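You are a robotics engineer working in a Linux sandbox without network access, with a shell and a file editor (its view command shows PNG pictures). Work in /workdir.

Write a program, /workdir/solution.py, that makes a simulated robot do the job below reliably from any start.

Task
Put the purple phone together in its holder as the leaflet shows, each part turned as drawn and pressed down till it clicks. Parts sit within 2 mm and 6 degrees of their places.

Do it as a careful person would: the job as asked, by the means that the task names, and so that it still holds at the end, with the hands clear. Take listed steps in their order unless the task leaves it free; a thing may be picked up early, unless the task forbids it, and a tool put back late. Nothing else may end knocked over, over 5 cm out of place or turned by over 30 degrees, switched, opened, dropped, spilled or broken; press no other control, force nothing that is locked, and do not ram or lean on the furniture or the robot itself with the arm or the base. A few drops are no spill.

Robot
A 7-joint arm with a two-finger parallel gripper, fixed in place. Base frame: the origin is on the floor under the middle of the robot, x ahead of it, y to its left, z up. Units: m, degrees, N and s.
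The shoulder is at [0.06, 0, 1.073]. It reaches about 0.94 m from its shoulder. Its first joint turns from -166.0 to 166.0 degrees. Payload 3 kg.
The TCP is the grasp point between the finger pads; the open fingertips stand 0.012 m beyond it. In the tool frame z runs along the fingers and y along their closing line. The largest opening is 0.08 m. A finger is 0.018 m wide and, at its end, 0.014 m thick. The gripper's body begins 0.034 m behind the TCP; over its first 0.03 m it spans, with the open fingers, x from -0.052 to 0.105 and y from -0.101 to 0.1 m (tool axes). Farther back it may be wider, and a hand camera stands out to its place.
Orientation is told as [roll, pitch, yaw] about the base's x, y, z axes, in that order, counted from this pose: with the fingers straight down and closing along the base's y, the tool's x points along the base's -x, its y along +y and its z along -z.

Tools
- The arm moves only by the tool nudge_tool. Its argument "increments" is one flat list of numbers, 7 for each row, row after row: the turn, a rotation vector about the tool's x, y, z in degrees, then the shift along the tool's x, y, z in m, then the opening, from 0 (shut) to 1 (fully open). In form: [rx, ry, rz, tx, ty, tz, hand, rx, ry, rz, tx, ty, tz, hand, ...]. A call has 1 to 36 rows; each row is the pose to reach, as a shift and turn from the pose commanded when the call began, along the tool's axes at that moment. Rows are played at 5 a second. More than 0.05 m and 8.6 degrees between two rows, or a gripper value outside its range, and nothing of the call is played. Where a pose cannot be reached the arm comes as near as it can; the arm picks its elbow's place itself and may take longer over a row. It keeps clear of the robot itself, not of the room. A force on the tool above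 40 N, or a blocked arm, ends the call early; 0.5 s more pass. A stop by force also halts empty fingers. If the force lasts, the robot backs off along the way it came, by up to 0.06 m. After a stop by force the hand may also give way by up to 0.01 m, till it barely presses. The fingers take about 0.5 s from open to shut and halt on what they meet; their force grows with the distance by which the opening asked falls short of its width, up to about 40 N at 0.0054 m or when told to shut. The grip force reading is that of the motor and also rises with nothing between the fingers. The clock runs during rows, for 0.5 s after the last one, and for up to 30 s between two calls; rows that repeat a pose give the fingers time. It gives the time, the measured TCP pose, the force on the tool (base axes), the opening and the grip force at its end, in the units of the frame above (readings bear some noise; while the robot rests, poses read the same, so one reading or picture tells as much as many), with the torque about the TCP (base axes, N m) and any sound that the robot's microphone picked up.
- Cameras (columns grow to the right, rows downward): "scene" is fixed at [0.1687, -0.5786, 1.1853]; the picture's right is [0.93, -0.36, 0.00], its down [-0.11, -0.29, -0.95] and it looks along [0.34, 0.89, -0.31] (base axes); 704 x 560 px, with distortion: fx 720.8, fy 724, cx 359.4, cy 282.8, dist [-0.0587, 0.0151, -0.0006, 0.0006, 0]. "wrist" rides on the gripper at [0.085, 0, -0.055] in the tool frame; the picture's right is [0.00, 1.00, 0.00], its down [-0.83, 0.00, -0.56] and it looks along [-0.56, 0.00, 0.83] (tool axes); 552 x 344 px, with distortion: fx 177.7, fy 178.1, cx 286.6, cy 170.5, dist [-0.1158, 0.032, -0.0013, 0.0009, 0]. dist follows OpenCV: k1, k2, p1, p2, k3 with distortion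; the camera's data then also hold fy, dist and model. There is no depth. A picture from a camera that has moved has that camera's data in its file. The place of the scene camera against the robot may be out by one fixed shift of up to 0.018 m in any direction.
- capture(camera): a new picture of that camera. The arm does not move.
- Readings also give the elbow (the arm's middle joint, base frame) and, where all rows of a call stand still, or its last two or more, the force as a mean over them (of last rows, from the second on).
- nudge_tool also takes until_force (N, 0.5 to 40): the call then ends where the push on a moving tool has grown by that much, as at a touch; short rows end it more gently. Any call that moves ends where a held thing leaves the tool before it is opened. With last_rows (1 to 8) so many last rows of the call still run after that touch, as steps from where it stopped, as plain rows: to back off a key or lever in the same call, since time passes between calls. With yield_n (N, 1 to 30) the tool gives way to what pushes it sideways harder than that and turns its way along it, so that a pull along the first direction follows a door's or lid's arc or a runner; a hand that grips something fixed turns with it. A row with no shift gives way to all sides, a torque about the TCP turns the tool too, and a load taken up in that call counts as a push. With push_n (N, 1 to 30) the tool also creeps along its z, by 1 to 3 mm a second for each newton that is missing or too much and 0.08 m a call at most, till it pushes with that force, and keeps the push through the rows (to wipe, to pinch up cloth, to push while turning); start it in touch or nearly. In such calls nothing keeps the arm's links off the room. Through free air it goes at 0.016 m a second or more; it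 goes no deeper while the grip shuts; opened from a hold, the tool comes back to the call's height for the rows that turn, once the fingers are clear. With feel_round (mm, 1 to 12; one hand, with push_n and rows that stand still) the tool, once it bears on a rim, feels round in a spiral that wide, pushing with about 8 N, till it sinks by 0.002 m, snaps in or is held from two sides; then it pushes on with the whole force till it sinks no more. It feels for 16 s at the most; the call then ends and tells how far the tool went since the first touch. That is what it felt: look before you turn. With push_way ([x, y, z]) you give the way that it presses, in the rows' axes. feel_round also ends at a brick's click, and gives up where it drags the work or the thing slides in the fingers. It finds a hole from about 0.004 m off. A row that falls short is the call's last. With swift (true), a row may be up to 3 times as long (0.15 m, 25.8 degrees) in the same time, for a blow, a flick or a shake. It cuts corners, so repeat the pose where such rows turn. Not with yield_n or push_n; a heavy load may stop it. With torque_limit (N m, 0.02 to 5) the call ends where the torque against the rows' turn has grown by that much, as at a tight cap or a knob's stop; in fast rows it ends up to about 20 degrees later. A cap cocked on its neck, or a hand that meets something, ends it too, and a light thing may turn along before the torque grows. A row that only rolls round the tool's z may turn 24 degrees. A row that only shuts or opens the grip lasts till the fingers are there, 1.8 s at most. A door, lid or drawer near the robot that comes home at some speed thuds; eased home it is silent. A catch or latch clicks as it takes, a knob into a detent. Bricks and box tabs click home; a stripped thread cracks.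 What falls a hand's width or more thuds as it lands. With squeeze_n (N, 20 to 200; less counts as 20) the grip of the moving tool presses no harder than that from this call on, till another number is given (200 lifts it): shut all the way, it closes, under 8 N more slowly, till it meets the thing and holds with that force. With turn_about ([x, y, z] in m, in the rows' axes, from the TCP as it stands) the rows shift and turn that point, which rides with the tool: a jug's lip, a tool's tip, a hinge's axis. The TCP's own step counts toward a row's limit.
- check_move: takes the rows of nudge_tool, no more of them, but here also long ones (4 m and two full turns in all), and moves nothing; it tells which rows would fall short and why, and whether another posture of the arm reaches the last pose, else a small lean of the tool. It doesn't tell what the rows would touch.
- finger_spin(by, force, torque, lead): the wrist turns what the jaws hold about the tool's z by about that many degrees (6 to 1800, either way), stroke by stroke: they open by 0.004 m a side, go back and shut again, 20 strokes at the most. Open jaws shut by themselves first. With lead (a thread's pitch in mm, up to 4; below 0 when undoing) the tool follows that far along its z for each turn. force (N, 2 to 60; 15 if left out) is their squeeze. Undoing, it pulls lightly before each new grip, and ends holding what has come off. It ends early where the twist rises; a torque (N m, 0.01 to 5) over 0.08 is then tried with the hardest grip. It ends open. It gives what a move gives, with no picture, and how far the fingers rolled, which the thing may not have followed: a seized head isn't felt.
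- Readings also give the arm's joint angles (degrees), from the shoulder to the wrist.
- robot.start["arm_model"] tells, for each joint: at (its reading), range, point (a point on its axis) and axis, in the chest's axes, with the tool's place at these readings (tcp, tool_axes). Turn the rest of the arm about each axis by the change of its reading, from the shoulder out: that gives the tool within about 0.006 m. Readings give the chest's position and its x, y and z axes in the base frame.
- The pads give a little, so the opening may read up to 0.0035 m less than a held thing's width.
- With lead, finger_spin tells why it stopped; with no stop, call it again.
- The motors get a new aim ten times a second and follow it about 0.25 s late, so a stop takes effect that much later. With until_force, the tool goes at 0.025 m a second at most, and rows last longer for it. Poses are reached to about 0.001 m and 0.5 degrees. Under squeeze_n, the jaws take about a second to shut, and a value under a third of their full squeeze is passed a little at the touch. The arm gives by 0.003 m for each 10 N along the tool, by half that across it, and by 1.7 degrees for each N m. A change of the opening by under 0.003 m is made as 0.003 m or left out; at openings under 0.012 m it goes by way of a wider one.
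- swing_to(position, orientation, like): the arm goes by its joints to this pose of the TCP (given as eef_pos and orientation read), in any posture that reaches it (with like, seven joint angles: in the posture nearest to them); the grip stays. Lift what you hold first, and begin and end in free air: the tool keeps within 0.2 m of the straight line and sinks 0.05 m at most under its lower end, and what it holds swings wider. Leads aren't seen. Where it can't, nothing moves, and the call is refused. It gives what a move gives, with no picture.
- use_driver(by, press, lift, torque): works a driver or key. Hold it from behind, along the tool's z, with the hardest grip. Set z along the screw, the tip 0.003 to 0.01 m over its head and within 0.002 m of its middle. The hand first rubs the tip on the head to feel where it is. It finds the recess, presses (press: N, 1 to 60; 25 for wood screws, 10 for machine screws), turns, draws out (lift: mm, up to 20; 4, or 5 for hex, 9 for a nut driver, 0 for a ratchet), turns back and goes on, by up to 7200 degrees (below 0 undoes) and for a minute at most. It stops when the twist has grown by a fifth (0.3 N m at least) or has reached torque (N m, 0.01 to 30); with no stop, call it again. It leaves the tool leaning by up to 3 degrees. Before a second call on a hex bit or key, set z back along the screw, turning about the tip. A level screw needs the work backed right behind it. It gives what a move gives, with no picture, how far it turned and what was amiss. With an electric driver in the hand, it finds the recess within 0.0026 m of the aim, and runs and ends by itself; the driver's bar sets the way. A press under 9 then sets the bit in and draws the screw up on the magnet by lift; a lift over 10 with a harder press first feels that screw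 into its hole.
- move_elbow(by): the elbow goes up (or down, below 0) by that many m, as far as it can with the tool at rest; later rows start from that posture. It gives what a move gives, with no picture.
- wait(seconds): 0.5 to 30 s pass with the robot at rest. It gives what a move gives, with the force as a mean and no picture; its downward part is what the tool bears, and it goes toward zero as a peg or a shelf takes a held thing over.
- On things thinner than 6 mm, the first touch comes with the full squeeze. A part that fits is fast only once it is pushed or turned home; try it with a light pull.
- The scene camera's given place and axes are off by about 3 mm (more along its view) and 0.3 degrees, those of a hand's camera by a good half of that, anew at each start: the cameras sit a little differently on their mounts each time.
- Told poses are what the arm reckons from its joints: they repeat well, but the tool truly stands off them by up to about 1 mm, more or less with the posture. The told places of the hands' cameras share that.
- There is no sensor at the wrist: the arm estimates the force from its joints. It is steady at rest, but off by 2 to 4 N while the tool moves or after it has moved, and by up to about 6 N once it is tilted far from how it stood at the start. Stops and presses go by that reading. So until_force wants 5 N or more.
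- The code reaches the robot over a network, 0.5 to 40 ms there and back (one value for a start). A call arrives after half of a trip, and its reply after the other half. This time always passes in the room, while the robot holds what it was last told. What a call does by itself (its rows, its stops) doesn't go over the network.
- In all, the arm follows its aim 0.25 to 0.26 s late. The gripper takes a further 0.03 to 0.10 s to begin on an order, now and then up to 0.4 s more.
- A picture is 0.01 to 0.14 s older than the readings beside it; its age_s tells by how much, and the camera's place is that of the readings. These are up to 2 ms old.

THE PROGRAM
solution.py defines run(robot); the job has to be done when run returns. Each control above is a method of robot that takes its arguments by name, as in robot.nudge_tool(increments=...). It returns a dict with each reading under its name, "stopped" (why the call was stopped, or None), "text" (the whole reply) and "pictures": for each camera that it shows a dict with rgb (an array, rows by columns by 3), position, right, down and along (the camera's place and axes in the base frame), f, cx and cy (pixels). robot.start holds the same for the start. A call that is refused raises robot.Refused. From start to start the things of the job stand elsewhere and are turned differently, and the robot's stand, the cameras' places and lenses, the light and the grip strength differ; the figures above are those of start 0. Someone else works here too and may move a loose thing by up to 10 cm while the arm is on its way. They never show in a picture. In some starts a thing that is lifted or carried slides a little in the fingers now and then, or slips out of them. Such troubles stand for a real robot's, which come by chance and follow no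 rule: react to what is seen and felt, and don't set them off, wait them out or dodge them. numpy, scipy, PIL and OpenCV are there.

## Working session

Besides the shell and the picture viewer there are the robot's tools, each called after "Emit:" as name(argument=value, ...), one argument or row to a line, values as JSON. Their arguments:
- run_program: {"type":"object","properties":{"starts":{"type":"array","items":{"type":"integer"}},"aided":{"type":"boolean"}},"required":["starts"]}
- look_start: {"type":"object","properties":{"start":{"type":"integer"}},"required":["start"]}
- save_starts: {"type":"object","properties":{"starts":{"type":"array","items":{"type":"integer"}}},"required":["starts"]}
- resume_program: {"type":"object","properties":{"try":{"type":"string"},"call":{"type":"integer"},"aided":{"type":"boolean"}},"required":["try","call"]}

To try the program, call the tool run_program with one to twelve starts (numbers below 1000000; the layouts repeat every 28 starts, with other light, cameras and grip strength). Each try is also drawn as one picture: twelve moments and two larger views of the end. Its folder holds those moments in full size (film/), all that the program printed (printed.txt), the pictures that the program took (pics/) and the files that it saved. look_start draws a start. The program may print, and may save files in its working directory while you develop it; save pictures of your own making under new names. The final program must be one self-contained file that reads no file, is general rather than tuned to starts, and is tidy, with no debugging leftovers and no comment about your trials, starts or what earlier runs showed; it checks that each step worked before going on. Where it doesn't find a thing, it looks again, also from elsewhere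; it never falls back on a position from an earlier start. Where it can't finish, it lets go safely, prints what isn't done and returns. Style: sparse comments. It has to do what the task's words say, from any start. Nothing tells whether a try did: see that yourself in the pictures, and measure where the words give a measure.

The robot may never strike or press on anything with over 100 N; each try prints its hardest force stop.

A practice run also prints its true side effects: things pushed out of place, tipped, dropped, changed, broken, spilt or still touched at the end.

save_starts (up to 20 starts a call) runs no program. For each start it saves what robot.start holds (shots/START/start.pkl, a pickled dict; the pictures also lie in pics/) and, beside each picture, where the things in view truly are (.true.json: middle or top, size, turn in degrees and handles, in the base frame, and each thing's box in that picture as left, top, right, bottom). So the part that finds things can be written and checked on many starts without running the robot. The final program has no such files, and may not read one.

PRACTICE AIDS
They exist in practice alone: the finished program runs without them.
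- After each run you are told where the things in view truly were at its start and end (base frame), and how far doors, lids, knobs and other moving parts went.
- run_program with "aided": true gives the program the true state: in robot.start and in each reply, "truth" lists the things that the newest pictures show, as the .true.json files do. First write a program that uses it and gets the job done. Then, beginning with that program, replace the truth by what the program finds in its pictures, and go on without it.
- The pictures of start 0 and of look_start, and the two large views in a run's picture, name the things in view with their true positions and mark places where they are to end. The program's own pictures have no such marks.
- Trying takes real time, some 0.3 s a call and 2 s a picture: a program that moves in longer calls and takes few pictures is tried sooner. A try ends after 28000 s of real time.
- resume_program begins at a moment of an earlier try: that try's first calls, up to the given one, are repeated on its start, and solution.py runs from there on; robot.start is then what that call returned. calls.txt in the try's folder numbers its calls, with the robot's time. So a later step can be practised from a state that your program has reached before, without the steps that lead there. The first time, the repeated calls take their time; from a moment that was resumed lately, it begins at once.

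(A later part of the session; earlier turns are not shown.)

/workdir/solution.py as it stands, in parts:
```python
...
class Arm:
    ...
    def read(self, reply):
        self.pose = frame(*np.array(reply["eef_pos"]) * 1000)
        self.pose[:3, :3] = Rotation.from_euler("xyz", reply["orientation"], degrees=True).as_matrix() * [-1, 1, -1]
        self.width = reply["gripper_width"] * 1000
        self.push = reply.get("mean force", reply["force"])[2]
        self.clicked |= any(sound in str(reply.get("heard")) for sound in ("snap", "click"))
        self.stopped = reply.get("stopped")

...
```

```bash
cd /workdir && sed -n 705,1130p solution.py
```

```text
            turns, places = self.climb(turns[which] * self.quarter_turns[quarter], places[which], count // 140, 12,
                                       stride * np.geomspace(0.6, 0.25, 5))
        turns, places = self.climb(turns, places, count // 600, 40, np.geomspace(0.4 * stride, 0.12, 10))
        return twist([*places[0], *turns[0].as_rotvec(degrees=True)]) @ frame(*-self.skin.middle)

    def rate(self, pose):
        return float(self.score(Rotation.from_matrix(pose[None, :3, :3]), apply(pose, [self.skin.middle]))[0])


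# ---------------------------------------------------------------- the arm

SHOULDER = np.array([60.0, 0.0, 1073.0])
REACH, FULL_REACH = 695.0, 712.0  # from the shoulder to the wrist, at ease and at most
TIP = frame(z=12)
CAMERA_OFFSET = 85.0
STIFFNESS = 2.1  # N for each mm that the hand is held back


class Trouble(Exception):
    """A step did not work."""


class NotFound(Trouble):
    """A search of the whole bench came to nothing."""


def hand_at(x, y, z, heading, pitch=0.0):
    """The tool's pose with the fingertips at x, y, z; the camera trails the heading."""
    return frame(x, y, z, heading) @ twist([0, 0, 0, 0, 180 + pitch, 0]) @ inv(TIP)


def camera_over(x, y, z, heading):
    return frame(x, y, z, heading) @ hand_at(CAMERA_OFFSET, 0, 0, 0)


def lowest_tip(tool):
    return apply(tool @ TIP, [(-9, 0, 0), (9, 0, 0)])[:, 2].min()


def sole_points(opening, margin):
    """Points in the tool's frame that cover the ends of both fingers, and a margin round them."""
    across = np.linspace(opening / 2 - 1, opening / 2 + 14.5 + margin, 9)
    return np.array([(x, side * y, 12) for x in np.linspace(-9 - margin, 9 + margin, 11) for y in across
                     for side in (-1, 1)])


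def stretch(tool):
    """How far the arm's wrist is from its shoulder."""
    out = apply(tool, [0, 0, -207]) - SHOULDER
    across = out - (out @ tool[:3, 2]) * tool[:3, 2]
    return np.linalg.norm(out - 88 * across / np.linalg.norm(across))


def outward(tool):
    direction = tool[:2, 3] - SHOULDER[:2]
    return direction / np.linalg.norm(direction)


def azimuth(tool):
    return np.degrees(np.arctan2(*outward(tool)[::-1]))


def within_reach(tool, reach=REACH):
    while stretch(tool) > reach:
        tool = frame(*-5 * outward(tool)) @ tool
    return tool


def winding(tool):
    """How far the arm's last joint is from the middle of its range."""
    return wrap(azimuth(tool) - yaw_of(tool) + 45)


def path(start, end, pace):
    turn = azimuth(end) - azimuth(start) - winding(end) + winding(start)
    lean = untwist(frame(yaw=-turn) @ end @ inv(start))[3:]
    shift = end[:3, 3] - start[:3, 3]
    count = int(max(np.linalg.norm(shift) / pace, (abs(turn) + np.linalg.norm(lean)) / 8)) + 1
    poses = []
    for share in np.arange(1, count + 1) / count:
        pose = frame(yaw=turn * share) @ twist([0, 0, 0, *lean * share]) @ start
        pose[:3, 3] = start[:3, 3] + shift * share
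        poses.append(within_reach(pose, max(REACH, stretch(start), stretch(end)) + 1))
    return poses


class Arm:
    """Moves to absolute poses by keeping track of the pose last commanded."""

    def __init__(self, robot):
        self.robot, self.dice, self.clicked = robot, np.random.default_rng(0), False
        self.read(robot.start)
        self.aim, self.gap = self.pose, min(self.width, 80.0)
        self.last_shut = self.pose  # where the fingers last held or pressed something

    def read(self, reply):
        self.pose = frame(*np.array(reply["eef_pos"]) * 1000)
        self.pose[:3, :3] = Rotation.from_euler("xyz", reply["orientation"], degrees=True).as_matrix() * [-1, 1, -1]
        self.width = reply["gripper_width"] * 1000
        self.push = reply.get("mean force", reply["force"])[2]
        self.clicked |= any(sound in str(reply.get("heard")) for sound in ("snap", "click"))
        self.stopped = reply.get("stopped")

    def play(self, poses, touching=False, **options):
        """Plays one row for each pose; a stop is a trouble unless a touch is expected."""
        rows = [untwist(inv(self.aim) @ pose) for pose in poses]
        increments = [float(value) for row in rows for value in (*row[3:], *row[:3] / 1000, self.gap / 80)]
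        self.read(self.robot.nudge_tool(increments=increments, **options))
        if self.gap == 0:
            self.last_shut = self.pose
        lag = untwist(inv(poses[-1]) @ self.pose)
        if self.stopped:
            self.aim = self.pose
        else:
            self.aim = poses[-1] @ twist(lag * (0 if touching else 0.3 if np.abs(lag).max() < 1.5 else 1))
        if self.stopped and not touching:
            raise Trouble(self.stopped)

    def move(self, *stops, pace=35.0, rest=1, **options):
        poses = [pose for start, end in zip((self.aim, *stops), stops) for pose in path(start, end, pace)]
        if len(poses) + rest > 36:
            self.play(poses[:30], **options)
            poses = path(self.aim, stops[-1], pace)[:36 - rest]
        self.play(poses + poses[-1:] * rest, **options)

    def settle(self, target, tolerance, radius=0.0):
        """The joints come to rest in coarse steps, so the aim is varied a little till the fingertips land well."""
        aim = target
        for attempt in range(12):
            self.move(aim, pace=10, rest=2)
            error = (self.pose @ TIP - target @ TIP)[:3, 3] * [1, 1, 0.5]
            miss = np.linalg.norm([*error, 0.6 * radius * np.radians(wrap(yaw_of(self.pose) - yaw_of(target)))])
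            if miss < tolerance * (1 + 0.08 * attempt) or error[2] > 0.6:
                break
            aim = target @ TIP @ twist(self.dice.normal(0, [0.05, 0.05, 0.15, 0.12, 0.12, 0.06])) @ inv(TIP)
        if apart(self.pose, target) > 3:
            raise Trouble("the hand did not reach its place")

    def feel_down(self, lowest, step=0.7, force=2.7):
        """Lowers the fingertips till they bear on something or are at the height `lowest`.

        The force reading drifts, so the amount by which the hand is held back counts as much.
        """
        self.play([self.aim] * 2)
        slack = self.push
        while self.push - slack + STIFFNESS * (self.pose - self.aim)[2, 3] < 2 * force and not self.stopped:
            if max(lowest_tip(self.aim), lowest_tip(self.pose) - 0.5) < lowest:
                return False
            self.play([frame(z=-step) @ self.aim] * 3, touching=True)
        return True

    def bear_down(self, spot, firmest, wary):
        """Presses in growing steps till a click; tells whether it left off because the thing gave way without one.

        A thing that lies loose at the bottom of its pocket may kick back if it is pressed further.
        """
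        self.move(frame(z=3.5) @ spot, pace=10, rest=3, touching=True)
        slack, force, depth, lag = self.push, 0.0, -1.8, 0.0
        while not self.clicked and depth < 20:
            depth += 0.5 + 0.13 * max(force - 2, 0)
            self.play([frame(*-0.2 * max(depth, 0) * outward(spot), -depth) @ spot] * 3, touching=True)
            force, proud = self.push - slack, lowest_tip(self.pose) - lowest_tip(spot)
            if self.stopped or wary and lag > 0.8 and proud + depth < lag - 0.1:
                return not self.clicked
            lag = proud + depth
            if min(force, 1.5 * STIFFNESS * lag) > min(firmest, 10 if proud > 2.4 else firmest):
                break
        return False

    def set_fingers(self, gap, squeeze=20):
        self.gap = float(np.clip(gap, 0, 80))
        self.play([self.aim], touching=True, squeeze_n=squeeze)

    def stroke(self, *gaps):
        increments = [float(value) for gap in gaps for value in (0, 0, 0, 0, 0, 0, gap / 80)]
        self.read(self.robot.nudge_tool(increments=increments, squeeze_n=200))
        self.gap = gaps[-1]
        return self.width - self.gap

    def trim_fingers(self, gap):
        """The jaws move in whole millimetres from where they stand; long quick strokes give them a new fraction."""
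        for attempt, strokes in enumerate([[]] + [[80], [30, 5], [80, 80]] * 12):
            first = wrap(self.stroke(*strokes, gap + 3), 1)
            if abs(first) < 0.3:
                second = self.stroke(gap)
                if abs(second) < 0.45 and abs(first + second) / 2 < 0.08 + 0.003 * attempt:
                    break
        else:
            self.stroke(gap)
        self.gap = self.width


# ---------------------------------------------------------------- the job

CRUISE, CARRY = 20.0, 14.0  # heights of the fingertips in the phone's frame
CALIBRATION_VIEWS = [(-60, -25, 45), (-40, -32, 90), (40, -32, 90), (60, -25, 135), (85, 0, 180), (-10, 0, 180),
                     (60, 30, 225)]
PHONE_VIEWS = [(75, 0, 180), (0, 0, 180), (0, -40, 90)]
SEARCH_GRID = [(x, y) for x in range(-340, 400, 140) for y in (-110, 30)]
FIRMEST_PRESS = 31.0
STEEP = 85                     # the pitch of a hand that lies on its side
POST_PITCHES = range(-19, 28)  # those at which it clears the parts on the other posts
FOLLOW = 0.7                   # the share of the fingers' way that a dragged part goes along
DRAG_STANCES = list(product((0, -5, 5, -9, 9), (0, -3, 3, -7, 7, -11, 11), range(0, 360, 90)))
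ATTEMPTS, SETBACKS = 60, 14    # for each part


@dataclass
class Grip:
    tool: np.ndarray
    width: float
    depth: float = 0.0      # how far the fingertips feel their way down beside a stray part
    grounded: bool = False  # they will meet the ground there
    usual: bool = True      # the part can go into the phone in this grip


@dataclass
class Drag:
    tool: np.ndarray        # the hand on the part
    spin: np.ndarray        # a turn on the spot, made first
    direction: np.ndarray
    length: float           # how far the way is free
    longest: float          # how far the fingers can go before they slide off the part
    awkward: float

    def after(self, distance):
        return frame(*distance * self.direction) @ self.spin

    def cost(self, distance):
        return distance + (distance + 20) * self.awkward / 4


def righting(part, held):
    """The pitch of the hand at which to let a part go so that it ends face up, and how far up its face then points."""
    def upward(pitch):
        return (hand_at(0, 0, 0, 0, pitch) @ held)[2, 2]

    for pitches, enough in ((POST_PITCHES, 0.5 if part.is_card else 0.9), ((-20, 35), 0.55), ((STEEP,), -2)):
        pitch = max(pitches, key=upward)
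        if upward(pitch) > enough:
            return pitch, upward(pitch)


def squared(part, held):
    """A part's pose in the tool's frame once the jaws have centred it and turned its sides to their own."""
    middle = frame(*part.body[:2], (part.body[5] + part.body[6]) / 2)
    sides = np.r_[held[:3, :3].T, -held[:3, :3].T]
    turn, _ = Rotation.align_vectors([(0, 1, 0)], [sides[sides[:, 1].argmax()]])
    x, _, z = (held @ middle)[:3, 3]
    return twist([x, 0, z, *(turn * Rotation.from_matrix(held[:3, :3])).as_rotvec(degrees=True)]) @ inv(middle)


def lowered(part, held, tool, spot, ground):
    """The tool, shifted to hold the part just over a spot, and to keep the fingers off the ground."""
    corners = apply(tool @ held, np.r_[part.footprint, part.footprint + (0, 0, part.body[6])])
    x, y, _ = spot[:3, 3] - apply(tool @ held, (0, 0, part.body[6] / 2))
    return frame(x, y, max(spot[2, 3] + 0.5 - corners[:, 2].min(), ground + 1 - lowest_tip(tool))) @ tool


class Job:
    def __init__(self, robot):
        self.robot, self.arm = robot, Arm(robot)
        self.mount = np.eye(4)
        self.phone = frame(450, 200, BENCH_GUESS)
        self.mats, self.homes = {}, {}
        self.levels = {name: [] for name in MATS}
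        self.left = list(STEPS)
        self.misses = []   # where the fingers have failed to get hold of the part whose turn it is
        self.perch = None  # the post on which that part should be standing
        self.earlier = []  # views of the room as it was before that part was touched
        self.exposure = 1.0
        self.edge = None   # a spot on the table's front edge
        self.dragged_to = None

    # ---- getting about

    def raised(self, tool, height=CRUISE):
        return frame(z=max(0.0, self.phone[2, 3] + height - lowest_tip(tool))) @ tool

    def rise(self, height=CRUISE):
        above = self.raised(self.arm.aim, height)
        if above[2, 3] > self.arm.aim[2, 3] + 2:
            self.arm.move(above, pace=10, rest=0, touching=self.arm.width < 1 or self.arm.gap > 0)

    def travel(self, tool, gap):
        """Takes the empty hand to a pose, or to above it if it lies below the cruising height."""
        self.rise()
        self.arm.gap = min(gap, 80)
        self.arm.move(self.raised(tool))

    def look_from(self, tool, gap=80):
        self.travel(within_reach(self.raised(tool)), gap)
        reply = self.robot.capture(camera="wrist")
        view = View(reply["pictures"]["wrist"], self.mount)
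        view.hide_hand(self.arm.pose, self.arm.width)
        return view

    def overhead(self, spot, size):
        """A pose from which the camera looks down on all that lies within `size` of a spot."""
        tool = self.raised(spot @ camera_over(-15 - 0.4 * size, 0, 0.6 * size, 0))
        if stretch(tool) > REACH or abs(winding(tool)) > 130:
            pitch = 20 if stretch(tool) > REACH - 60 else 0
            tool = frame(*spot[:3, 3], azimuth(spot) + 160) @ hand_at(57, 0, 0.7 * size, 0, pitch)
        return tool

    # ---- the work place

    def survey(self, spot):
        return self.look_from(spot @ camera_over(0, -170, 260, 90))

    def first_views(self):
        yield View(self.robot.start["pictures"]["scene"])
        for bearing in (30, 65, 0, 100):
            yield self.survey(frame(yaw=bearing) @ frame(600, 0, BENCH_GUESS + 20, -90))

    def find_holder(self):
        for guess, likely in map(between_mats, self.first_views()):
            if likely > 0.12:
                view = self.survey(guess)
                pose, _ = search([view], HOLDER, guess, 100, np.arange(-30, 31, 3), None, 2.5)
                self.phone, score = refine([view], HOLDER, pose, [5, 5, 0, 0, 0, 3])
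                if score > 0.45:
                    return
        raise Trouble("the holder was not found")

    def touch_pad(self):
        spot = self.phone @ hand_at(0, 0, 0, 90)
        self.travel(spot, 0)
        self.arm.move(self.raised(spot, 6), pace=5)
        if not self.arm.feel_down(self.phone[2, 3] - 15, step=1.5, force=7):
            raise Trouble("the holder's pad was not felt")
        self.phone = at_height(self.phone, lowest_tip(self.arm.pose) + 0.2)

    def calibrate(self):
        """Finds the holder and the camera's true place on the hand from views all round the holder."""
        def seen_by(view, guess):
            return inv(view.pose @ twist(guess[6:])) @ self.phone @ twist(guess[:6])

        for height in (38, 50):
            views = [self.look_from(self.phone @ camera_over(x, y, height, heading))
                     for x, y, heading in CALIBRATION_VIEWS]
            values, score = fit(views, HOLDER, seen_by, [5, 5, 0, 0, 0, 2, 3, 3, 3, 0.3, 0.3, 0.3], (5.0, 2.5, 0.7))
            self.phone, self.mount = self.phone @ twist(values[:6]), self.mount @ twist(values[6:])
            if score > 0.3:
                return
        raise Trouble("the holder could not be measured")

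    def find_mat(self, name):
        known = [self.mats[name]] if name in self.mats else []
        around = self.mats.get(name, self.phone @ frame(240 if name == "small" else -230, -30, POST_TOP))
        for stand in (self.phone, around):
            view = self.survey(stand)
            found = [search([view], laid_mat(name, parts), around, 160, np.arange(-44, 45, 2), "table", 3)
                     for parts in (self.left, self.left[1:])]
            fits = [refine([view], [MATS[name]], guess, [5, 5, 0, 0, 0, 3])
                    for guess in known + [pose for pose, likely in found if likely > 0.5]]
            pose, score = max(fits, key=lambda result: result[1], default=(None, 0))
            if score > 0.35:
                self.mats[name] = pose
                return
        if not known:
            raise Trouble(f"the mat with the {name} parts was not found")

    def find_table_edge(self, spot):
        """Finds the table's front edge, where the green of its top ends, on either side of a spot."""
        strip, ticks = self.phone @ frame((inv(self.phone) @ spot)[0, 3], -250, TABLE), np.arange(-90, 90, 0.5)
        photo, seen = self.look_from(strip @ camera_over(30, 40, 0, 180)).from_above(strip, ticks)
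        counts = seen & (abs(abs(ticks) - 28) < 17) & (blur(np.float32(is_blue(photo)), 6) < 0.02)
        green = np.ma.array(photo @ [-1, 2, -1], mask=~counts).mean(1).filled(np.nan)
        rises = np.nan_to_num(np.convolve(green, [1] * 6 + [0] + [-1] * 6, "same") / 6)[6:-6]
        if rises.max() > 8:
            self.edge = strip @ frame(0, ticks[rises.argmax() + 6])

    def post(self, part):
        x, y, turn = part.rest
        return self.mats[part.mat] @ self.homes.get(part.name, frame(x, y, 0, turn))

    def seat(self, part):
        return self.phone @ frame(*part.seat)

    def relief(self, posts=True):
        """All that stands on the table, other than the part whose turn it is."""
        things = [(pose, [MATS[name]]) for name, pose in self.mats.items()] + [(self.phone, HOLDER)]
        things += [(self.post(part), post_under(part)) for part in STEPS if posts]
        things += [(self.post(part), part.shape) for part in self.left[1:]]
        things += [(self.seat(part), part.shape) for part in STEPS if part not in self.left]
        things += [(self.phone, BAY_GUIDES)] * (STEPS[0] not in self.left)
        things += [(self.edge, [slab(900, 100, 0, -10, "", y=-51)])] * (self.edge is not None)
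        return Relief(things, self.phone[2, 3] + TABLE)

    # ---- finding a part

    def find_on_post(self, part, post):
        gap = round(part.width) + 5
        view = self.look_from(self.overhead(post @ frame(yaw=part.grip[3]), part.size), gap)
        pose, score = search([view], part.shape, post, 12, np.arange(-9, 10, 3), "mat", max(0.5, part.size / 60))
        if score < 0.38 or apart(pose, post) > 7:
            return None
        views = [view, self.look_from(self.usual_grip(part, pose), gap)]
        pose, score = refine(views, part.shape, pose, [2, 2, 1, 0, 0, 4])
        if score < 0.13 or apart(pose, post) > 7 or abs(pose[2, 3] - post[2, 3]) > 2.5:
            return None
        self.levels[part.mat].append(pose[2, 3])
        pose = at_height(pose, np.median(self.levels[part.mat] + [post[2, 3]] * 2))
        self.homes.setdefault(part.name, inv(self.mats[part.mat]) @ pose)
        return pose

    def lookouts(self, part):
        """Two spots from which the part's whole way to the phone is in view."""
        if part.mat == "large":
            return [self.phone @ frame(-20, -20, POST_TOP), frame(*self.post(part)[:3, 3], yaw_of(self.phone))]
        return [self.phone @ frame(20, -60, POST_TOP), self.mats["small"] @ frame(-20, -80)]

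    def overviews(self, spots):
        return [self.look_from(self.overhead(spot @ frame(0, -25, 0, 90), 150)) for spot in spots]

    def swarm(self, skin, views, spot, reach):
        room = self.relief(posts=False)
        witnesses = [Witness(view, skin, spot, reach + skin.size + 8, room, self.earlier, self.exposure)
                     for view in views]
        return Swarm(skin, witnesses, self.relief(), self.arm.dice)

    def readings(self, part, views, pose, middle):
        """Poses that fit much the same outline: the one found, the face turned down, and the face's pattern up."""
        step, centred = max(0.5, part.size / 45), pose @ frame(*middle)
        turned = centred @ twist([0, 0, 0, 180, 0, 0])
```

```bash
cd /workdir && sed -n 1130,1600p solution.py
```

```text
        turned = centred @ twist([0, 0, 0, 180, 0, 0])
        up, down = sorted((centred, turned), key=tilt_of)
        yield pose
        if part.size < 30:
            yield (turned if 50 < tilt_of(pose) < 130 else down) @ frame(*-middle)
        planes = [up] * int(8 < tilt_of(up) < 50) + [levelled(up) @ frame(z=z) for z in (-3, -1.5, 0, 1.5)]
        turns = np.arange(-180, 180, 6) if part.size < 30 else np.arange(-6, 7, 2)
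        yield max((search(views, part.shape, plane @ frame(*-middle), 4 + part.size / 8, turns, None, step)
                   for plane in planes), key=lambda found: found[1])[0]

    def polish(self, part, views, pose, relief):
        """Lays the part's edges onto the views; gives its pose and how well edges and pattern agree."""
        lying, rough = part.lying_at(pose)
        tilted, _ = refine(views, lying.shape, rough, [2, 2, 2, 7, 7, 5], scales=(3.0, 1.5, 0.7))
        under = relief.under(apply(tilted, lying.footprint))
        flat = np.ptp(under) == 0 and abs(tilted[2, 3] - under.max()) < 3 and tilt_of(tilted) < 20
        if flat or tilt_of(tilted) < 6:
            fitted, edges = refine(views, lying.shape, levelled(tilted), [2, 2, 2, 0, 0, 3])
        else:
            fitted, edges = refine(views, lying.shape, tilted, [1, 1, 1, 2, 2, 2], scales=(0.7,))
        face = 0.3 if lying.tumbled else search(views, part.shape, fitted, 1, (0,), None, max(0.5, part.size / 45))[1]
        if flat:
            fitted = at_height(fitted, under.max())
        return fitted @ inv(rough) @ pose, 0.8 * edges + 0.45 * (face - 0.3)

    def inspect(self, part, skin, spot, wide_views):
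        """A close look from three sides at what may be the part; gives how sure that is, and its pose."""
        spot, reach = frame(*spot[:3, 3], yaw_of(self.phone)), 8 + 0.6 * part.size
        views = [self.look_from(self.overhead(spot @ frame(yaw=180), 1.5 * part.size + 12))]
        views += [self.look_from(spot @ frame(yaw=heading) @ camera_over(-45 - 0.5 * part.size, 0, 8 + part.size, 0))
                  for heading in (135, 45)]
        swarm = self.swarm(skin, views + wide_views, spot, reach)
        found = [(0.0, swarm.search(spot, reach, 5000))]
        for guess in self.readings(part, views, found[0][1], skin.middle):
            pose, agreement = self.polish(part, views, guess, swarm.relief)
            found.append((swarm.rate(pose) + agreement, pose))
        return max(found, key=lambda reading: reading[0])

    def on_bench(self, spot):
        """Whether a spot is in this kit's part of the table, short of the leaflet and of the other kits."""
        x, y, _ = (inv(self.phone) @ spot)[:3, 3]
        return x > -370 and y < 220

    def sightings(self, part, skin, views, around, reach):
        """Places that look like the part in wide views, likeliest first."""
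        swarm, spots = self.swarm(skin, views, around, reach), []
        peaks = [peak for witness in swarm.witnesses for peak in witness.peaks(part.size)]
        for spot, _ in sorted(peaks, key=lambda peak: -peak[1]):
            fresh = all(apart(spot, other) > 4 + part.size for other in spots)
            if fresh and apart(spot, around) < reach and self.on_bench(spot):
                spots.append(spot @ frame(yaw=yaw_of(self.phone)))
        poses = sorted((swarm.search(spot, 4 + 0.6 * part.size, 1200) for spot in spots[:10]), key=swarm.rate)[::-1]
        return [(pose @ frame(*skin.middle), swarm.rate(pose)) for pose in poses]

    def leads(self, part, skin, wide_views):
        """Places worth a close look: what the wide views show, where the part was or belongs, then the whole table."""
        last = self.arm.last_shut @ TIP
        seen = self.sightings(part, skin, wide_views, self.phone, 480)
        yield from [spot for spot, likely in seen[:4] if likely > 0.1]
        yield from (at_height(spot, self.phone[2, 3]) for spot in (last, self.post(part), self.seat(part)))
        yield from [spot for spot, _ in seen[:7]]
        grid = [self.phone @ frame(x, y, POST_TOP) for x, y in SEARCH_GRID]
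        for area in sorted(grid, key=lambda area: apart(area, last)):
            seen = self.sightings(part, skin, self.overviews([area]), area, 120)
            yield from [spot for spot, likely in seen[:2] if likely > 0.25]

    def hunt(self, part):
        """Finds a part that is not on its post; gives how it lies and its pose."""
        skin, expected, self.dragged_to = Skin(part.shape), self.dragged_to, None
        self.find_mat("small")
        if expected is not None:
            score, pose = self.inspect(part, skin, expected, [])
            if score > 0.6:
                return part.lying_at(pose)
        self.find_mat("large")
        wide_views = self.overviews(self.lookouts(part))
        best, best_score, tried = None, 0.2, []
        for lead in self.leads(part, skin, wide_views):
            if all(apart(lead, other) > 8 + 0.6 * part.size for other in tried):
                tried.append(lead)
                score, pose = self.inspect(part, skin, lead, wide_views)
                score -= 0.15 * sum(apart(pose, miss) < 5 + part.size / 2 for miss in self.misses)
                if score > best_score:
                    best, best_score = pose, score
                if best_score > max(0.75 - 0.07 * len(tried), 0.35):
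                    break
        if best is None:
            raise NotFound(f"the {part.name} was not found")
        return part.lying_at(part.nearest_twin(best, yaw_of(self.seat(part)) + part.rest[2] / 2))

    # ---- handling a part

    def usual_grip(self, part, pose):
        """The hand upright if the arm reaches that far, else leaning as little as will do."""
        x, y, z, heading = part.grip
        leeway = 33 if part.width > 60 else 0
        tools = [pose @ hand_at(x - leeway * pitch / 24, y, z, heading, pitch)
                 for pitch in sorted(range(-24, 25, 3), key=abs)]
        tool = min(tools, key=lambda tool: max(stretch(tool), REACH))
        if leeway and stretch(tool) > FULL_REACH:  # by its near end, and higher so as to clear the holder's guides
            tool = pose @ hand_at(56, y, 1.7, heading, -24)
        return tool

    def grip_choices(self, part, pose):
        """Ways to stand the fingers astride a stray part, level with its top, each with what speaks against it."""
        x, y, *sides, _, _, top, _ = part.body
        if tilt_of(pose) < 1 and not part.tumbled:
            yield frame(z=top - part.grip[2]) @ self.usual_grip(part, pose), part.width, 0.0
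        far = stretch(levelled(pose) @ hand_at(0, 0, top, 0)) > REACH - part.size
        awry = tilt_of(pose @ twist(part.upright)) > 25
        pitches = (0, -12, -24, 24) if far else (0, -15, 24) if awry else (0,)
        for heading, pitch in product((0, 90, 180, 270), pitches):
            length, width = sides[::-1] if heading % 180 else sides
            most = min(length / 2 + (6 if part.is_card else 4.5), 36)
            roll = np.clip(np.degrees(np.arcsin((pose @ frame(yaw=heading))[2, 1])), -14, 14)
            for shift, share in product(np.linspace(-most, most, 15), (0, 0.4, 0.7, 1) if abs(roll) > 4 else (0,)):
                inner = np.clip(shift + 7 * np.sign(pitch), min(2 - length / 2, 0), max(length / 2 - 2, 0))
                spot = levelled(pose @ frame(x, y, top, heading) @ frame(inner)) @ twist([0, 0, 0, share * roll, 0, 0])
                tool = spot @ hand_at(0, 0, 0, 0, pitch) @ frame(inner - shift)
                cost = 0.6 + (shift / most) ** 2 + abs(pitch) / 40
                if awry:
                    release, upward = righting(part, inv(tool) @ pose @ twist(part.upright))
                    cost -= 2 * (upward > 0.1) + 3 * max(upward, 0) + (release in POST_PITCHES)
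                if width < 70:
                    yield tool, width, cost

    def free_grip(self, part, pose, relief, daring=0.0):
        """The grip on a stray part in which the fingers reach furthest down its sides; `daring` varies the choice."""
        best, best_score = None, -np.inf
        for tool, width, cost in self.grip_choices(part, pose):
            soles, wide_soles = (apply(tool, sole_points(width + 5, margin)) for margin in (1.2, 4))
            x, y, _ = apply(inv(pose), soles).T
            if abs(winding(tool)) > 135 or stretch(tool) > FULL_REACH or any(
                    outline_distance(x, y, layer).min() < 0 for layer in part.shape if layer[5] == 0):
                continue
            sink = width / 2 * abs((inv(tool) @ pose)[1, 2])
            wanted = min(part.body[6] - (-2 if part.tumbled else part.grip[2]), 15 - 2 * sink)
            bite, safe_bite = (min(relief.clearance(points) - sink, wanted) for points in (soles, wide_soles))
            score = min(bite, 3) + 0.3 * np.clip(safe_bite, 0, 3) - cost - 0.1 * sink
            score += daring * self.arm.dice.random()
            if score > best_score and bite > (2.3 if part.is_card else 0.6):
                best_score = score
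                best = Grip(tool @ frame(z=bite + sink), width, bite + 2 * sink, bite < wanted, cost == 0)
        return best

    def drags(self, part, pose, relief):
        """Straight ways to drag the part under the shut fingers, as far as it has room and does not tip."""
        square = self.mats[part.mat] if pose[2, 3] > relief.table + 2 and apart(pose, self.phone) > 120 else self.phone
        top, outline = levelled(pose @ frame(*part.body[:2], part.body[6])), apply(pose, part.footprint)
        sunk, soles = np.minimum(outline[:, 2] - relief.under(outline), 0), sole_points(0, 1.5)
        for bearing in yaw_of(square) + np.arange(0, 360, 45):
            course = frame(*top[:3, 3], bearing)
            steps = np.arange(300)[:, None, None] * course[:3, 0]
            tips = relief.under(top[:3, 3] + 2.6 * course[:3, 0] + steps)[:, 0] < relief.under(top[:3, 3]) - 1
            for turn in {0, wrap(bearing - yaw_of(pose), 180) * part.is_card}:
                spin = top @ frame(yaw=turn) @ inv(top)
                moved = apply(spin, outline) + steps
                ends = tips | (moved[..., 2] - relief.under(moved) < sunk - 1).any(1)
                for ahead, aside, heading in DRAG_STANCES:
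                    tool = course @ hand_at(ahead, aside, 0, heading)
                    sweep = [top @ frame(yaw=-share * turn) @ inv(top) @ tool for share in (1, 0.7, 0.35, 0)]
                    if stretch(tool) < FULL_REACH and all(
                            abs(winding(hand)) < 130 and relief.clearance(apply(hand, soles)) > -0.1 for hand in sweep):
                        fingers = apply(tool, soles) + steps
                        length = np.r_[ends | (relief.under(fingers) > top[2, 3] + 0.1).any(1), True].argmax()
                        askew = abs(wrap(bearing - yaw_of(pose) - turn, 180)) / 20 + heading % 180 / 4
                        awkward = ahead ** 2 / 8 + (2 * aside ** 2 + askew if part.is_card else aside ** 2 / 10)
                        yield Drag(sweep[0], spin, course[:3, 0], length, 36 - 2.8 * ahead, awkward)

    def choose_drag(self, part, pose, relief):
        """The shortest drag to where the part can be gripped, a card over an edge; else one towards open ground."""
        def room(drag, distance):
            middle = (drag.after(FOLLOW * distance) @ pose)[:3, 3]
            return np.mean(relief.under(middle + flat_grid(np.arange(-24, 25, 3))) < middle[2] + 1)

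        def can_grip(drag, distance):
            moved = drag.after(distance) @ pose
            if not part.is_card:
                moved = at_height(levelled(moved), np.median(relief.under(apply(moved, part.footprint))))
            return self.free_grip(part, moved, relief) is not None

        ways = {}
        for drag in sorted(self.drags(part, pose, relief), key=lambda drag: drag.awkward):
            same_way = ways.setdefault((*drag.direction, *drag.spin[0]), [])
            same_way += [drag] * all(drag.length > other.length for other in same_way)
        plans = []
        for drag in sum(ways.values(), []):
            goals = [drag.length] if part.is_card else range(4, min(drag.length, 32), 4)
            if (goal := next((goal for goal in goals if can_grip(drag, goal)), None)) is not None:
                plans.append((drag.cost(goal), drag, goal if part.is_card else min(goal + 8, drag.length)))
            plans += [(1200 - 900 * room(drag, goal) + 0.3 * drag.cost(goal), drag, goal)
                      for goal in range(6, min(drag.length - 2, 33), 4)]
        if not plans:
            raise Trouble(f"there is no room for the fingers beside the {part.name}")
        _, drag, goal = min(plans, key=lambda plan: plan[0] * self.arm.dice.uniform(0.9, 1.1))
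        return drag, min(goal, drag.longest)

    def make_room(self, part, pose, relief):
        arm, (drag, distance) = self.arm, self.choose_drag(part, pose, relief)
        self.travel(drag.tool, 0)
        arm.move(frame(z=3 + part.size * np.sin(np.radians(tilt_of(pose)))) @ drag.tool, pace=5, until_force=8)
        arm.feel_down(lowest_tip(drag.tool) - 3, step=0.5, force=1.8)
        down = at_height(arm.aim, arm.pose[2, 3] - 1)
        arm.move(down, drag.after(0) @ down, drag.after(distance) @ down, pace=0.7, touching=True)
        self.dragged_to = None if arm.stopped else drag.after(FOLLOW * distance) @ pose
        self.rise()

    def pick(self, part, pose, grip):
        """Grips the part and lifts it; returns the pose of its own frame in the tool's."""
        arm = self.arm
        above = grip.tool @ frame(z=-grip.depth - 1.5) if grip.depth else grip.tool
        self.travel(grip.tool @ frame(z=-20) if grip.depth else above, round(grip.width) + 5)
        gently = 11 <= grip.width < 30 and not grip.grounded
        if gently:
            arm.trim_fingers(grip.width + 5.27)
        if grip.depth:
            arm.move(above, pace=3, until_force=8)
        arm.settle(above, 0.4)
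        if grip.depth:
            gently &= not arm.feel_down(lowest_tip(grip.tool) + (-2 if grip.grounded else 0.4))
            if lowest_tip(arm.pose) - lowest_tip(grip.tool) > (1 if part.is_card else max(2.5, grip.depth / 2)):
                raise Trouble(f"the fingers do not get down beside the {part.name}")
            if part.is_card and gently:  # right up to the edge that it overhangs
                arm.move(arm.aim @ frame(np.clip((inv(arm.pose) @ pose)[0, 3], -2, 2)), pace=1, touching=True)
        # A thin part is easily kicked over, so the jaws first stop just short of it.
        if gently:
            arm.stroke(arm.width - 5)
        arm.set_fingers(0)
        if not -2.6 - 0.004 * tilt_of(pose) * grip.width < arm.width - grip.width < 1.5:
            raise Trouble(f"the {part.name} is not held by its sides")
        held = squared(part, inv(arm.pose) @ pose) @ twist(part.upright)
        self.rise(CARRY + part.size * np.sin(np.radians(tilt_of(pose))))
        return held

    def route(self, part, held):
        """Stops that keep a small part over clear ground: between the posts, then along the front of the holder."""
        if part.size > 30:
            return []
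        mat, (x, y, turn), stops = self.mats[part.mat], part.rest, []
        round_front = part.seat[0] < 40
        if apart(self.arm.aim @ held, self.post(part)) < 10 and (x > -60 or round_front):
            lane = min(y + 26, 21)
            way_out = next((row for row in (21, -30) if row <= lane + 1 and (
                not round_front or (inv(self.phone) @ mat @ frame(-120, row))[1, 3] < -65)), -82)
            column = min(x - 15, -54)
            stops = [mat @ frame(*place, 0, turn) for place in (
                (x - 15, lane), (column, lane), (column, way_out), (-125 if round_front else -100, way_out))]
        if round_front and apart(self.arm.aim @ held, self.seat(part)) > 90:
            stops.append(self.phone @ frame(part.seat[0], -80))
        return [stop @ inv(held) for stop in stops]

    def carry(self, *stops):
        height = max(CARRY, lowest_tip(self.arm.aim) - self.phone[2, 3])
        self.arm.move(*[frame(z=self.phone[2, 3] + height - lowest_tip(stop)) @ stop for stop in stops], pace=24)

    def place(self, part, held):
        tool = self.raised(self.seat(part) @ frame(z=1.4) @ inv(held), part.floor)
        if part.is_card:
            soles = apply(tool, sole_points(self.arm.width + 5, 1))
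            tool = frame(z=max(0.5 - self.relief().clearance(soles), 0)) @ tool
        self.carry(*self.route(part, held), tool)
        self.arm.settle(tool, 0.22, part.size)
        self.let_go()

    def put_down(self, part, held, pitch):
        """Puts a part on its post, or on the large post that has room for any, to be gripped anew."""
        post = self.post(STEPS[0] if part.mat == "large" else part)
        tool = hand_at(0, 0, 0, yaw_of(post @ inv(held)), pitch)
        turn = min(sorted(range(-180, 180, 10), key=abs),
                   key=lambda turn: max(abs(winding(frame(*post[:3, 3], turn) @ tool)), 135))
        tool = within_reach(lowered(part, held, frame(yaw=turn) @ tool, post, post[2, 3] - 8))
        self.carry(tool)
        self.arm.move(tool, pace=4, touching=True, until_force=10)
        self.let_go()
        self.perch = post @ frame(yaw=turn)

    def turn_over(self, part, held, pitch):
        """Sets a tumbled part down leaning so that it falls face up, or lets it roll out of a hand on its side."""
        spot = self.mats["small"] @ frame(-65, 21) if part.is_card else self.phone @ frame(45, -112, TABLE)
        if pitch == STEEP:
            upright, tipped, low = (spot @ hand_at(0, 0, z, 160, p) for z, p in ((70, 0), (90, STEEP), (56, STEEP)))
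        else:
            low = lowered(part, held, spot @ hand_at(0, 0, 0, 90, pitch), spot @ frame(z=1), spot[2, 3])
            upright, tipped = spot @ hand_at(0, 0, 45, 90), frame(z=30) @ low
        self.carry(upright)
        self.arm.move(upright, tipped)
        try:
            self.arm.move(low, pace=5, touching=True, until_force=10)
            self.arm.set_fingers(self.arm.width + 12)
        finally:
            self.arm.move(tipped, upright, pace=15)

    def let_go(self):
        self.arm.set_fingers(max(12.5, self.arm.width + 5))
        self.rise()

    def press(self, part):
        """Presses with the shut fingers till the part clicks; tells whether it is home."""
        spot = self.phone @ hand_at(*part.press, part.grip[3])
        self.travel(spot, 0)
        self.arm.set_fingers(0)
        for wary in (True,) * 6 + (False,):
            if not self.arm.bear_down(spot, 5 if part is STEPS[0] else FIRMEST_PRESS, wary):
                break
        proud = lowest_tip(self.arm.pose) - lowest_tip(spot)
        self.rise()
        return self.check_chassis(proud) if part is STEPS[0] else self.arm.clicked

    def check_chassis(self, proud):
        """The chassis has no catch: it is home when it lies flat on the pad, and then it tells the phone's place."""
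        views = [self.look_from(self.phone @ camera_over(x, y, CRUISE, heading)) for x, y, heading in PHONE_VIEWS]
        pose, score = refine(views, CHASSIS_MARKS, self.phone, [2, 2, 1, 0, 0, 1])
        offset = untwist(inv(self.phone) @ pose)
        if score < 0.3 or proud > 1 or np.abs(offset).max() > 1.8:
            return False
        self.phone = at_height(pose, self.phone[2, 3])
        return True

    def put_in(self, part, held):
        self.place(part, held)
        return self.arm.clicked or self.press(part)

    def advance(self, part, attempt, before):
        """Brings the part a step nearer to its place from wherever it lies; tells whether it is home."""
        perch, self.perch = self.perch, None
        standing = None if perch is None else self.find_on_post(part, perch)
        lying, pose = self.hunt(part) if standing is None else (part, standing)
        if not self.earlier:
            for view in before:
                view.hide(lying.shape, pose)
            self.earlier = before
        if standing is not None and stretch(tool := self.usual_grip(part, pose)) <= FULL_REACH:
            return self.put_in(part, self.pick(part, pose, Grip(tool, part.width)))
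        if part.is_card and pose[2, 3] < self.phone[2, 3] + TABLE + 1.5:
            self.find_table_edge(pose)
        relief = self.relief()
        grip = self.free_grip(lying, pose, relief, 0.7 * min(max(attempt - 1, 0), 3))
        seated = not lying.tumbled and apart(pose, self.seat(part)) < 1.2 and tilt_of(pose) < 8
        if seated and (attempt % 3 == 1 or grip is None):
            return self.press(part)
        if grip is None:
            self.make_room(lying, pose, relief)
            return False
        self.misses.append(pose)
        held = self.pick(lying, pose, grip)
        self.misses.pop()
        seating = self.seat(part) @ inv(held)
        if grip.usual or part.is_card and tilt_of(seating) > 176 and abs(winding(seating)) < 135:
            return self.put_in(part, held)
        pitch, _ = righting(part, held)
        (self.put_down if pitch in POST_PITCHES else self.turn_over)(part, held, pitch)
        return False

    def install(self, part):
        post, setbacks = self.post(part), 0
        before = self.overviews(self.lookouts(part))
        self.earlier, self.exposure = [], max(view.exposure for view in before)
        self.perch, self.misses, self.arm.last_shut, self.arm.clicked = post, [], post, False
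        for attempt in range(ATTEMPTS):
            try:
                if self.advance(part, attempt, before):
                    return
            except Trouble as trouble:
                self.let_go()
                setbacks += 4 if isinstance(trouble, NotFound) else 1
                if self.arm.clicked:
                    return
                if setbacks > SETBACKS:
                    raise
        raise Trouble(f"the {part.name} would not go home")

    def run(self):
        try:
            self.find_holder()
            self.touch_pad()
            self.calibrate()
            for name in MATS:
                self.find_mat(name)
            for part in STEPS:
                self.install(part)
                self.left.remove(part)
        except (Trouble, self.robot.Refused) as trouble:
            print(f"Stopped: {trouble}. Not fitted: {', '.join(part.name for part in self.left)}.")
        self.let_go()
        self.arm.move(frame(z=150) @ within_reach(self.arm.aim), touching=True)


def run(robot):
    Job(robot).run()
```

```bash
cd /workdir && cp -r src src_v9 && python3 - <<'E'
import ast,re,collections
s=open('solution.py').read(); t=ast.parse(s)
words=collections.Counter(re.findall(r'[A-Za-z_]\w*',s))
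names=set()
for n in ast.walk(t):
    if isinstance(n,(ast.FunctionDef,ast.ClassDef)): names.add(n.name)
    if isinstance(n,ast.Name) and isinstance(n.ctx,ast.Store): names.add(n.id)
    if isinstance(n,ast.Attribute) and isinstance(n.ctx,ast.Store): names.add(n.attr)
    if isinstance(n,ast.arg): names.add(n.arg)
print([n for n in names if words[n]<2])
for f in ast.walk(t):
    if isinstance(f,ast.FunctionDef):
        st={n.id for n in ast.walk(f) if isinstance(n,ast.Name) and isinstance(n.ctx,ast.Store)}|{a.arg for a in f.args.args}
        ld={n.id for n in ast.walk(f) if isinstance(n,ast.Name) and isinstance(n.ctx,ast.Load)}
        u=st-ld-{'_','self'}
        if u: print(f.name,u)
E
grep -nE 'open\(|log\(|truth|TRUTH|#D|time\.' solution.py; ls shots | tr '\n' ' '; df -h /workdir | tail -1; cat summ.py
```

```text
[]
361:    levels = 200 * np.log((rgb + 25) / 90)
599:    r, g, b = np.moveaxis(np.log((rgb + 45) / (np.clip(rgb, low * light, high * light) + 45)), -1, 0)
0 1 10 11 12 13 2 3 4 5 56 57 58 59 6 60 61 62 63 64 65 66 67 68 69 7 8 9 /dev/vda        252G   27G   55G  33% /
import sys,re,glob,numpy as np
def blocks(path):
    out=[]
    for l in open(path):
        m=re.match(r'\s*\d+ ([a-z][a-z ]+)$',l.rstrip())
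        if m: out.append([m[1],[]])
        elif out: out[-1][1].append(l.rstrip()[5:].strip())
    return out
def T(l):
    m=re.search(r'T<(.*)>',l); return m[1] if m else ''
def short(lines):
    s=[]
    for l in lines:
        w=(l.split() or [""])[0]
        if l.startswith('TROUBLE'):
            why=next((v for k,v in (('INJ','inj'),('left the tool','SLIP'),('no room','noroom'),('not found','notfound'),('its sides','notheld'),('force','FORCE'),('get down','nodown'),('reach','reach')) if k in l),l[8:30])
            s.append(why+('@'+re.sub(r'\.\d','',T(l)) if why in('inj','SLIP','notheld','FORCE') else ''))
        elif w=='weighed':
            t=T(l).split(); sc,tl=map(float,l.split()[1:3]); s.append(('?' if not t else '+' if np.hypot(float(t[0]),float(t[1]))<2.5 else '-')+'%.0f'%(100*sc)+('t%.0f'%tl if tl>5 else '')+('!' if t and abs(tl-int(t[4][1:]))>30 and np.hypot(float(t[0]),float(t[1]))<6 else ''))
        elif w=='free': s.append('g'+l.split(']')[1].split()[1][:3]+('U' if l.endswith('U') else ''))
        elif w=='put': s.append('back'+l.split()[2]+'('+re.sub(r'\.\d','',T(l))+')')
        elif w=='press': s.append('CLICK' if 'True' in l else 'noclick')
        elif w in('GIVEUP','CRASH','gave'): s.append(w)
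        elif 'passed its limit' in l and w=='>>': s.append('40N')
        elif w=='turned': s.append('turn'+l.split()[2]+'@'+re.sub(r'\.\d','',T(l)))
        elif w=='slid': s.append('slid@'+re.sub(r'\.\d','',T(l)))
    return ' '.join(s)
if __name__=='__main__':
    for d in sorted(glob.glob(f'runs/{sys.argv[1]}*')):
        print('==',d)
        for name,lines in blocks(d+'/log.txt'):
            if len(sys.argv)>2:
                if sys.argv[2] in name: print('\n'.join(l[:200] for l in lines if not re.match('settle|small|large|release',l))[:int(sys.argv[3]) if len(sys.argv)>3 else 2500])
            elif short(lines) not in('CLICK','noclick' if name=='chassis' else ''): print(name[:8],short(lines)[:700])
```

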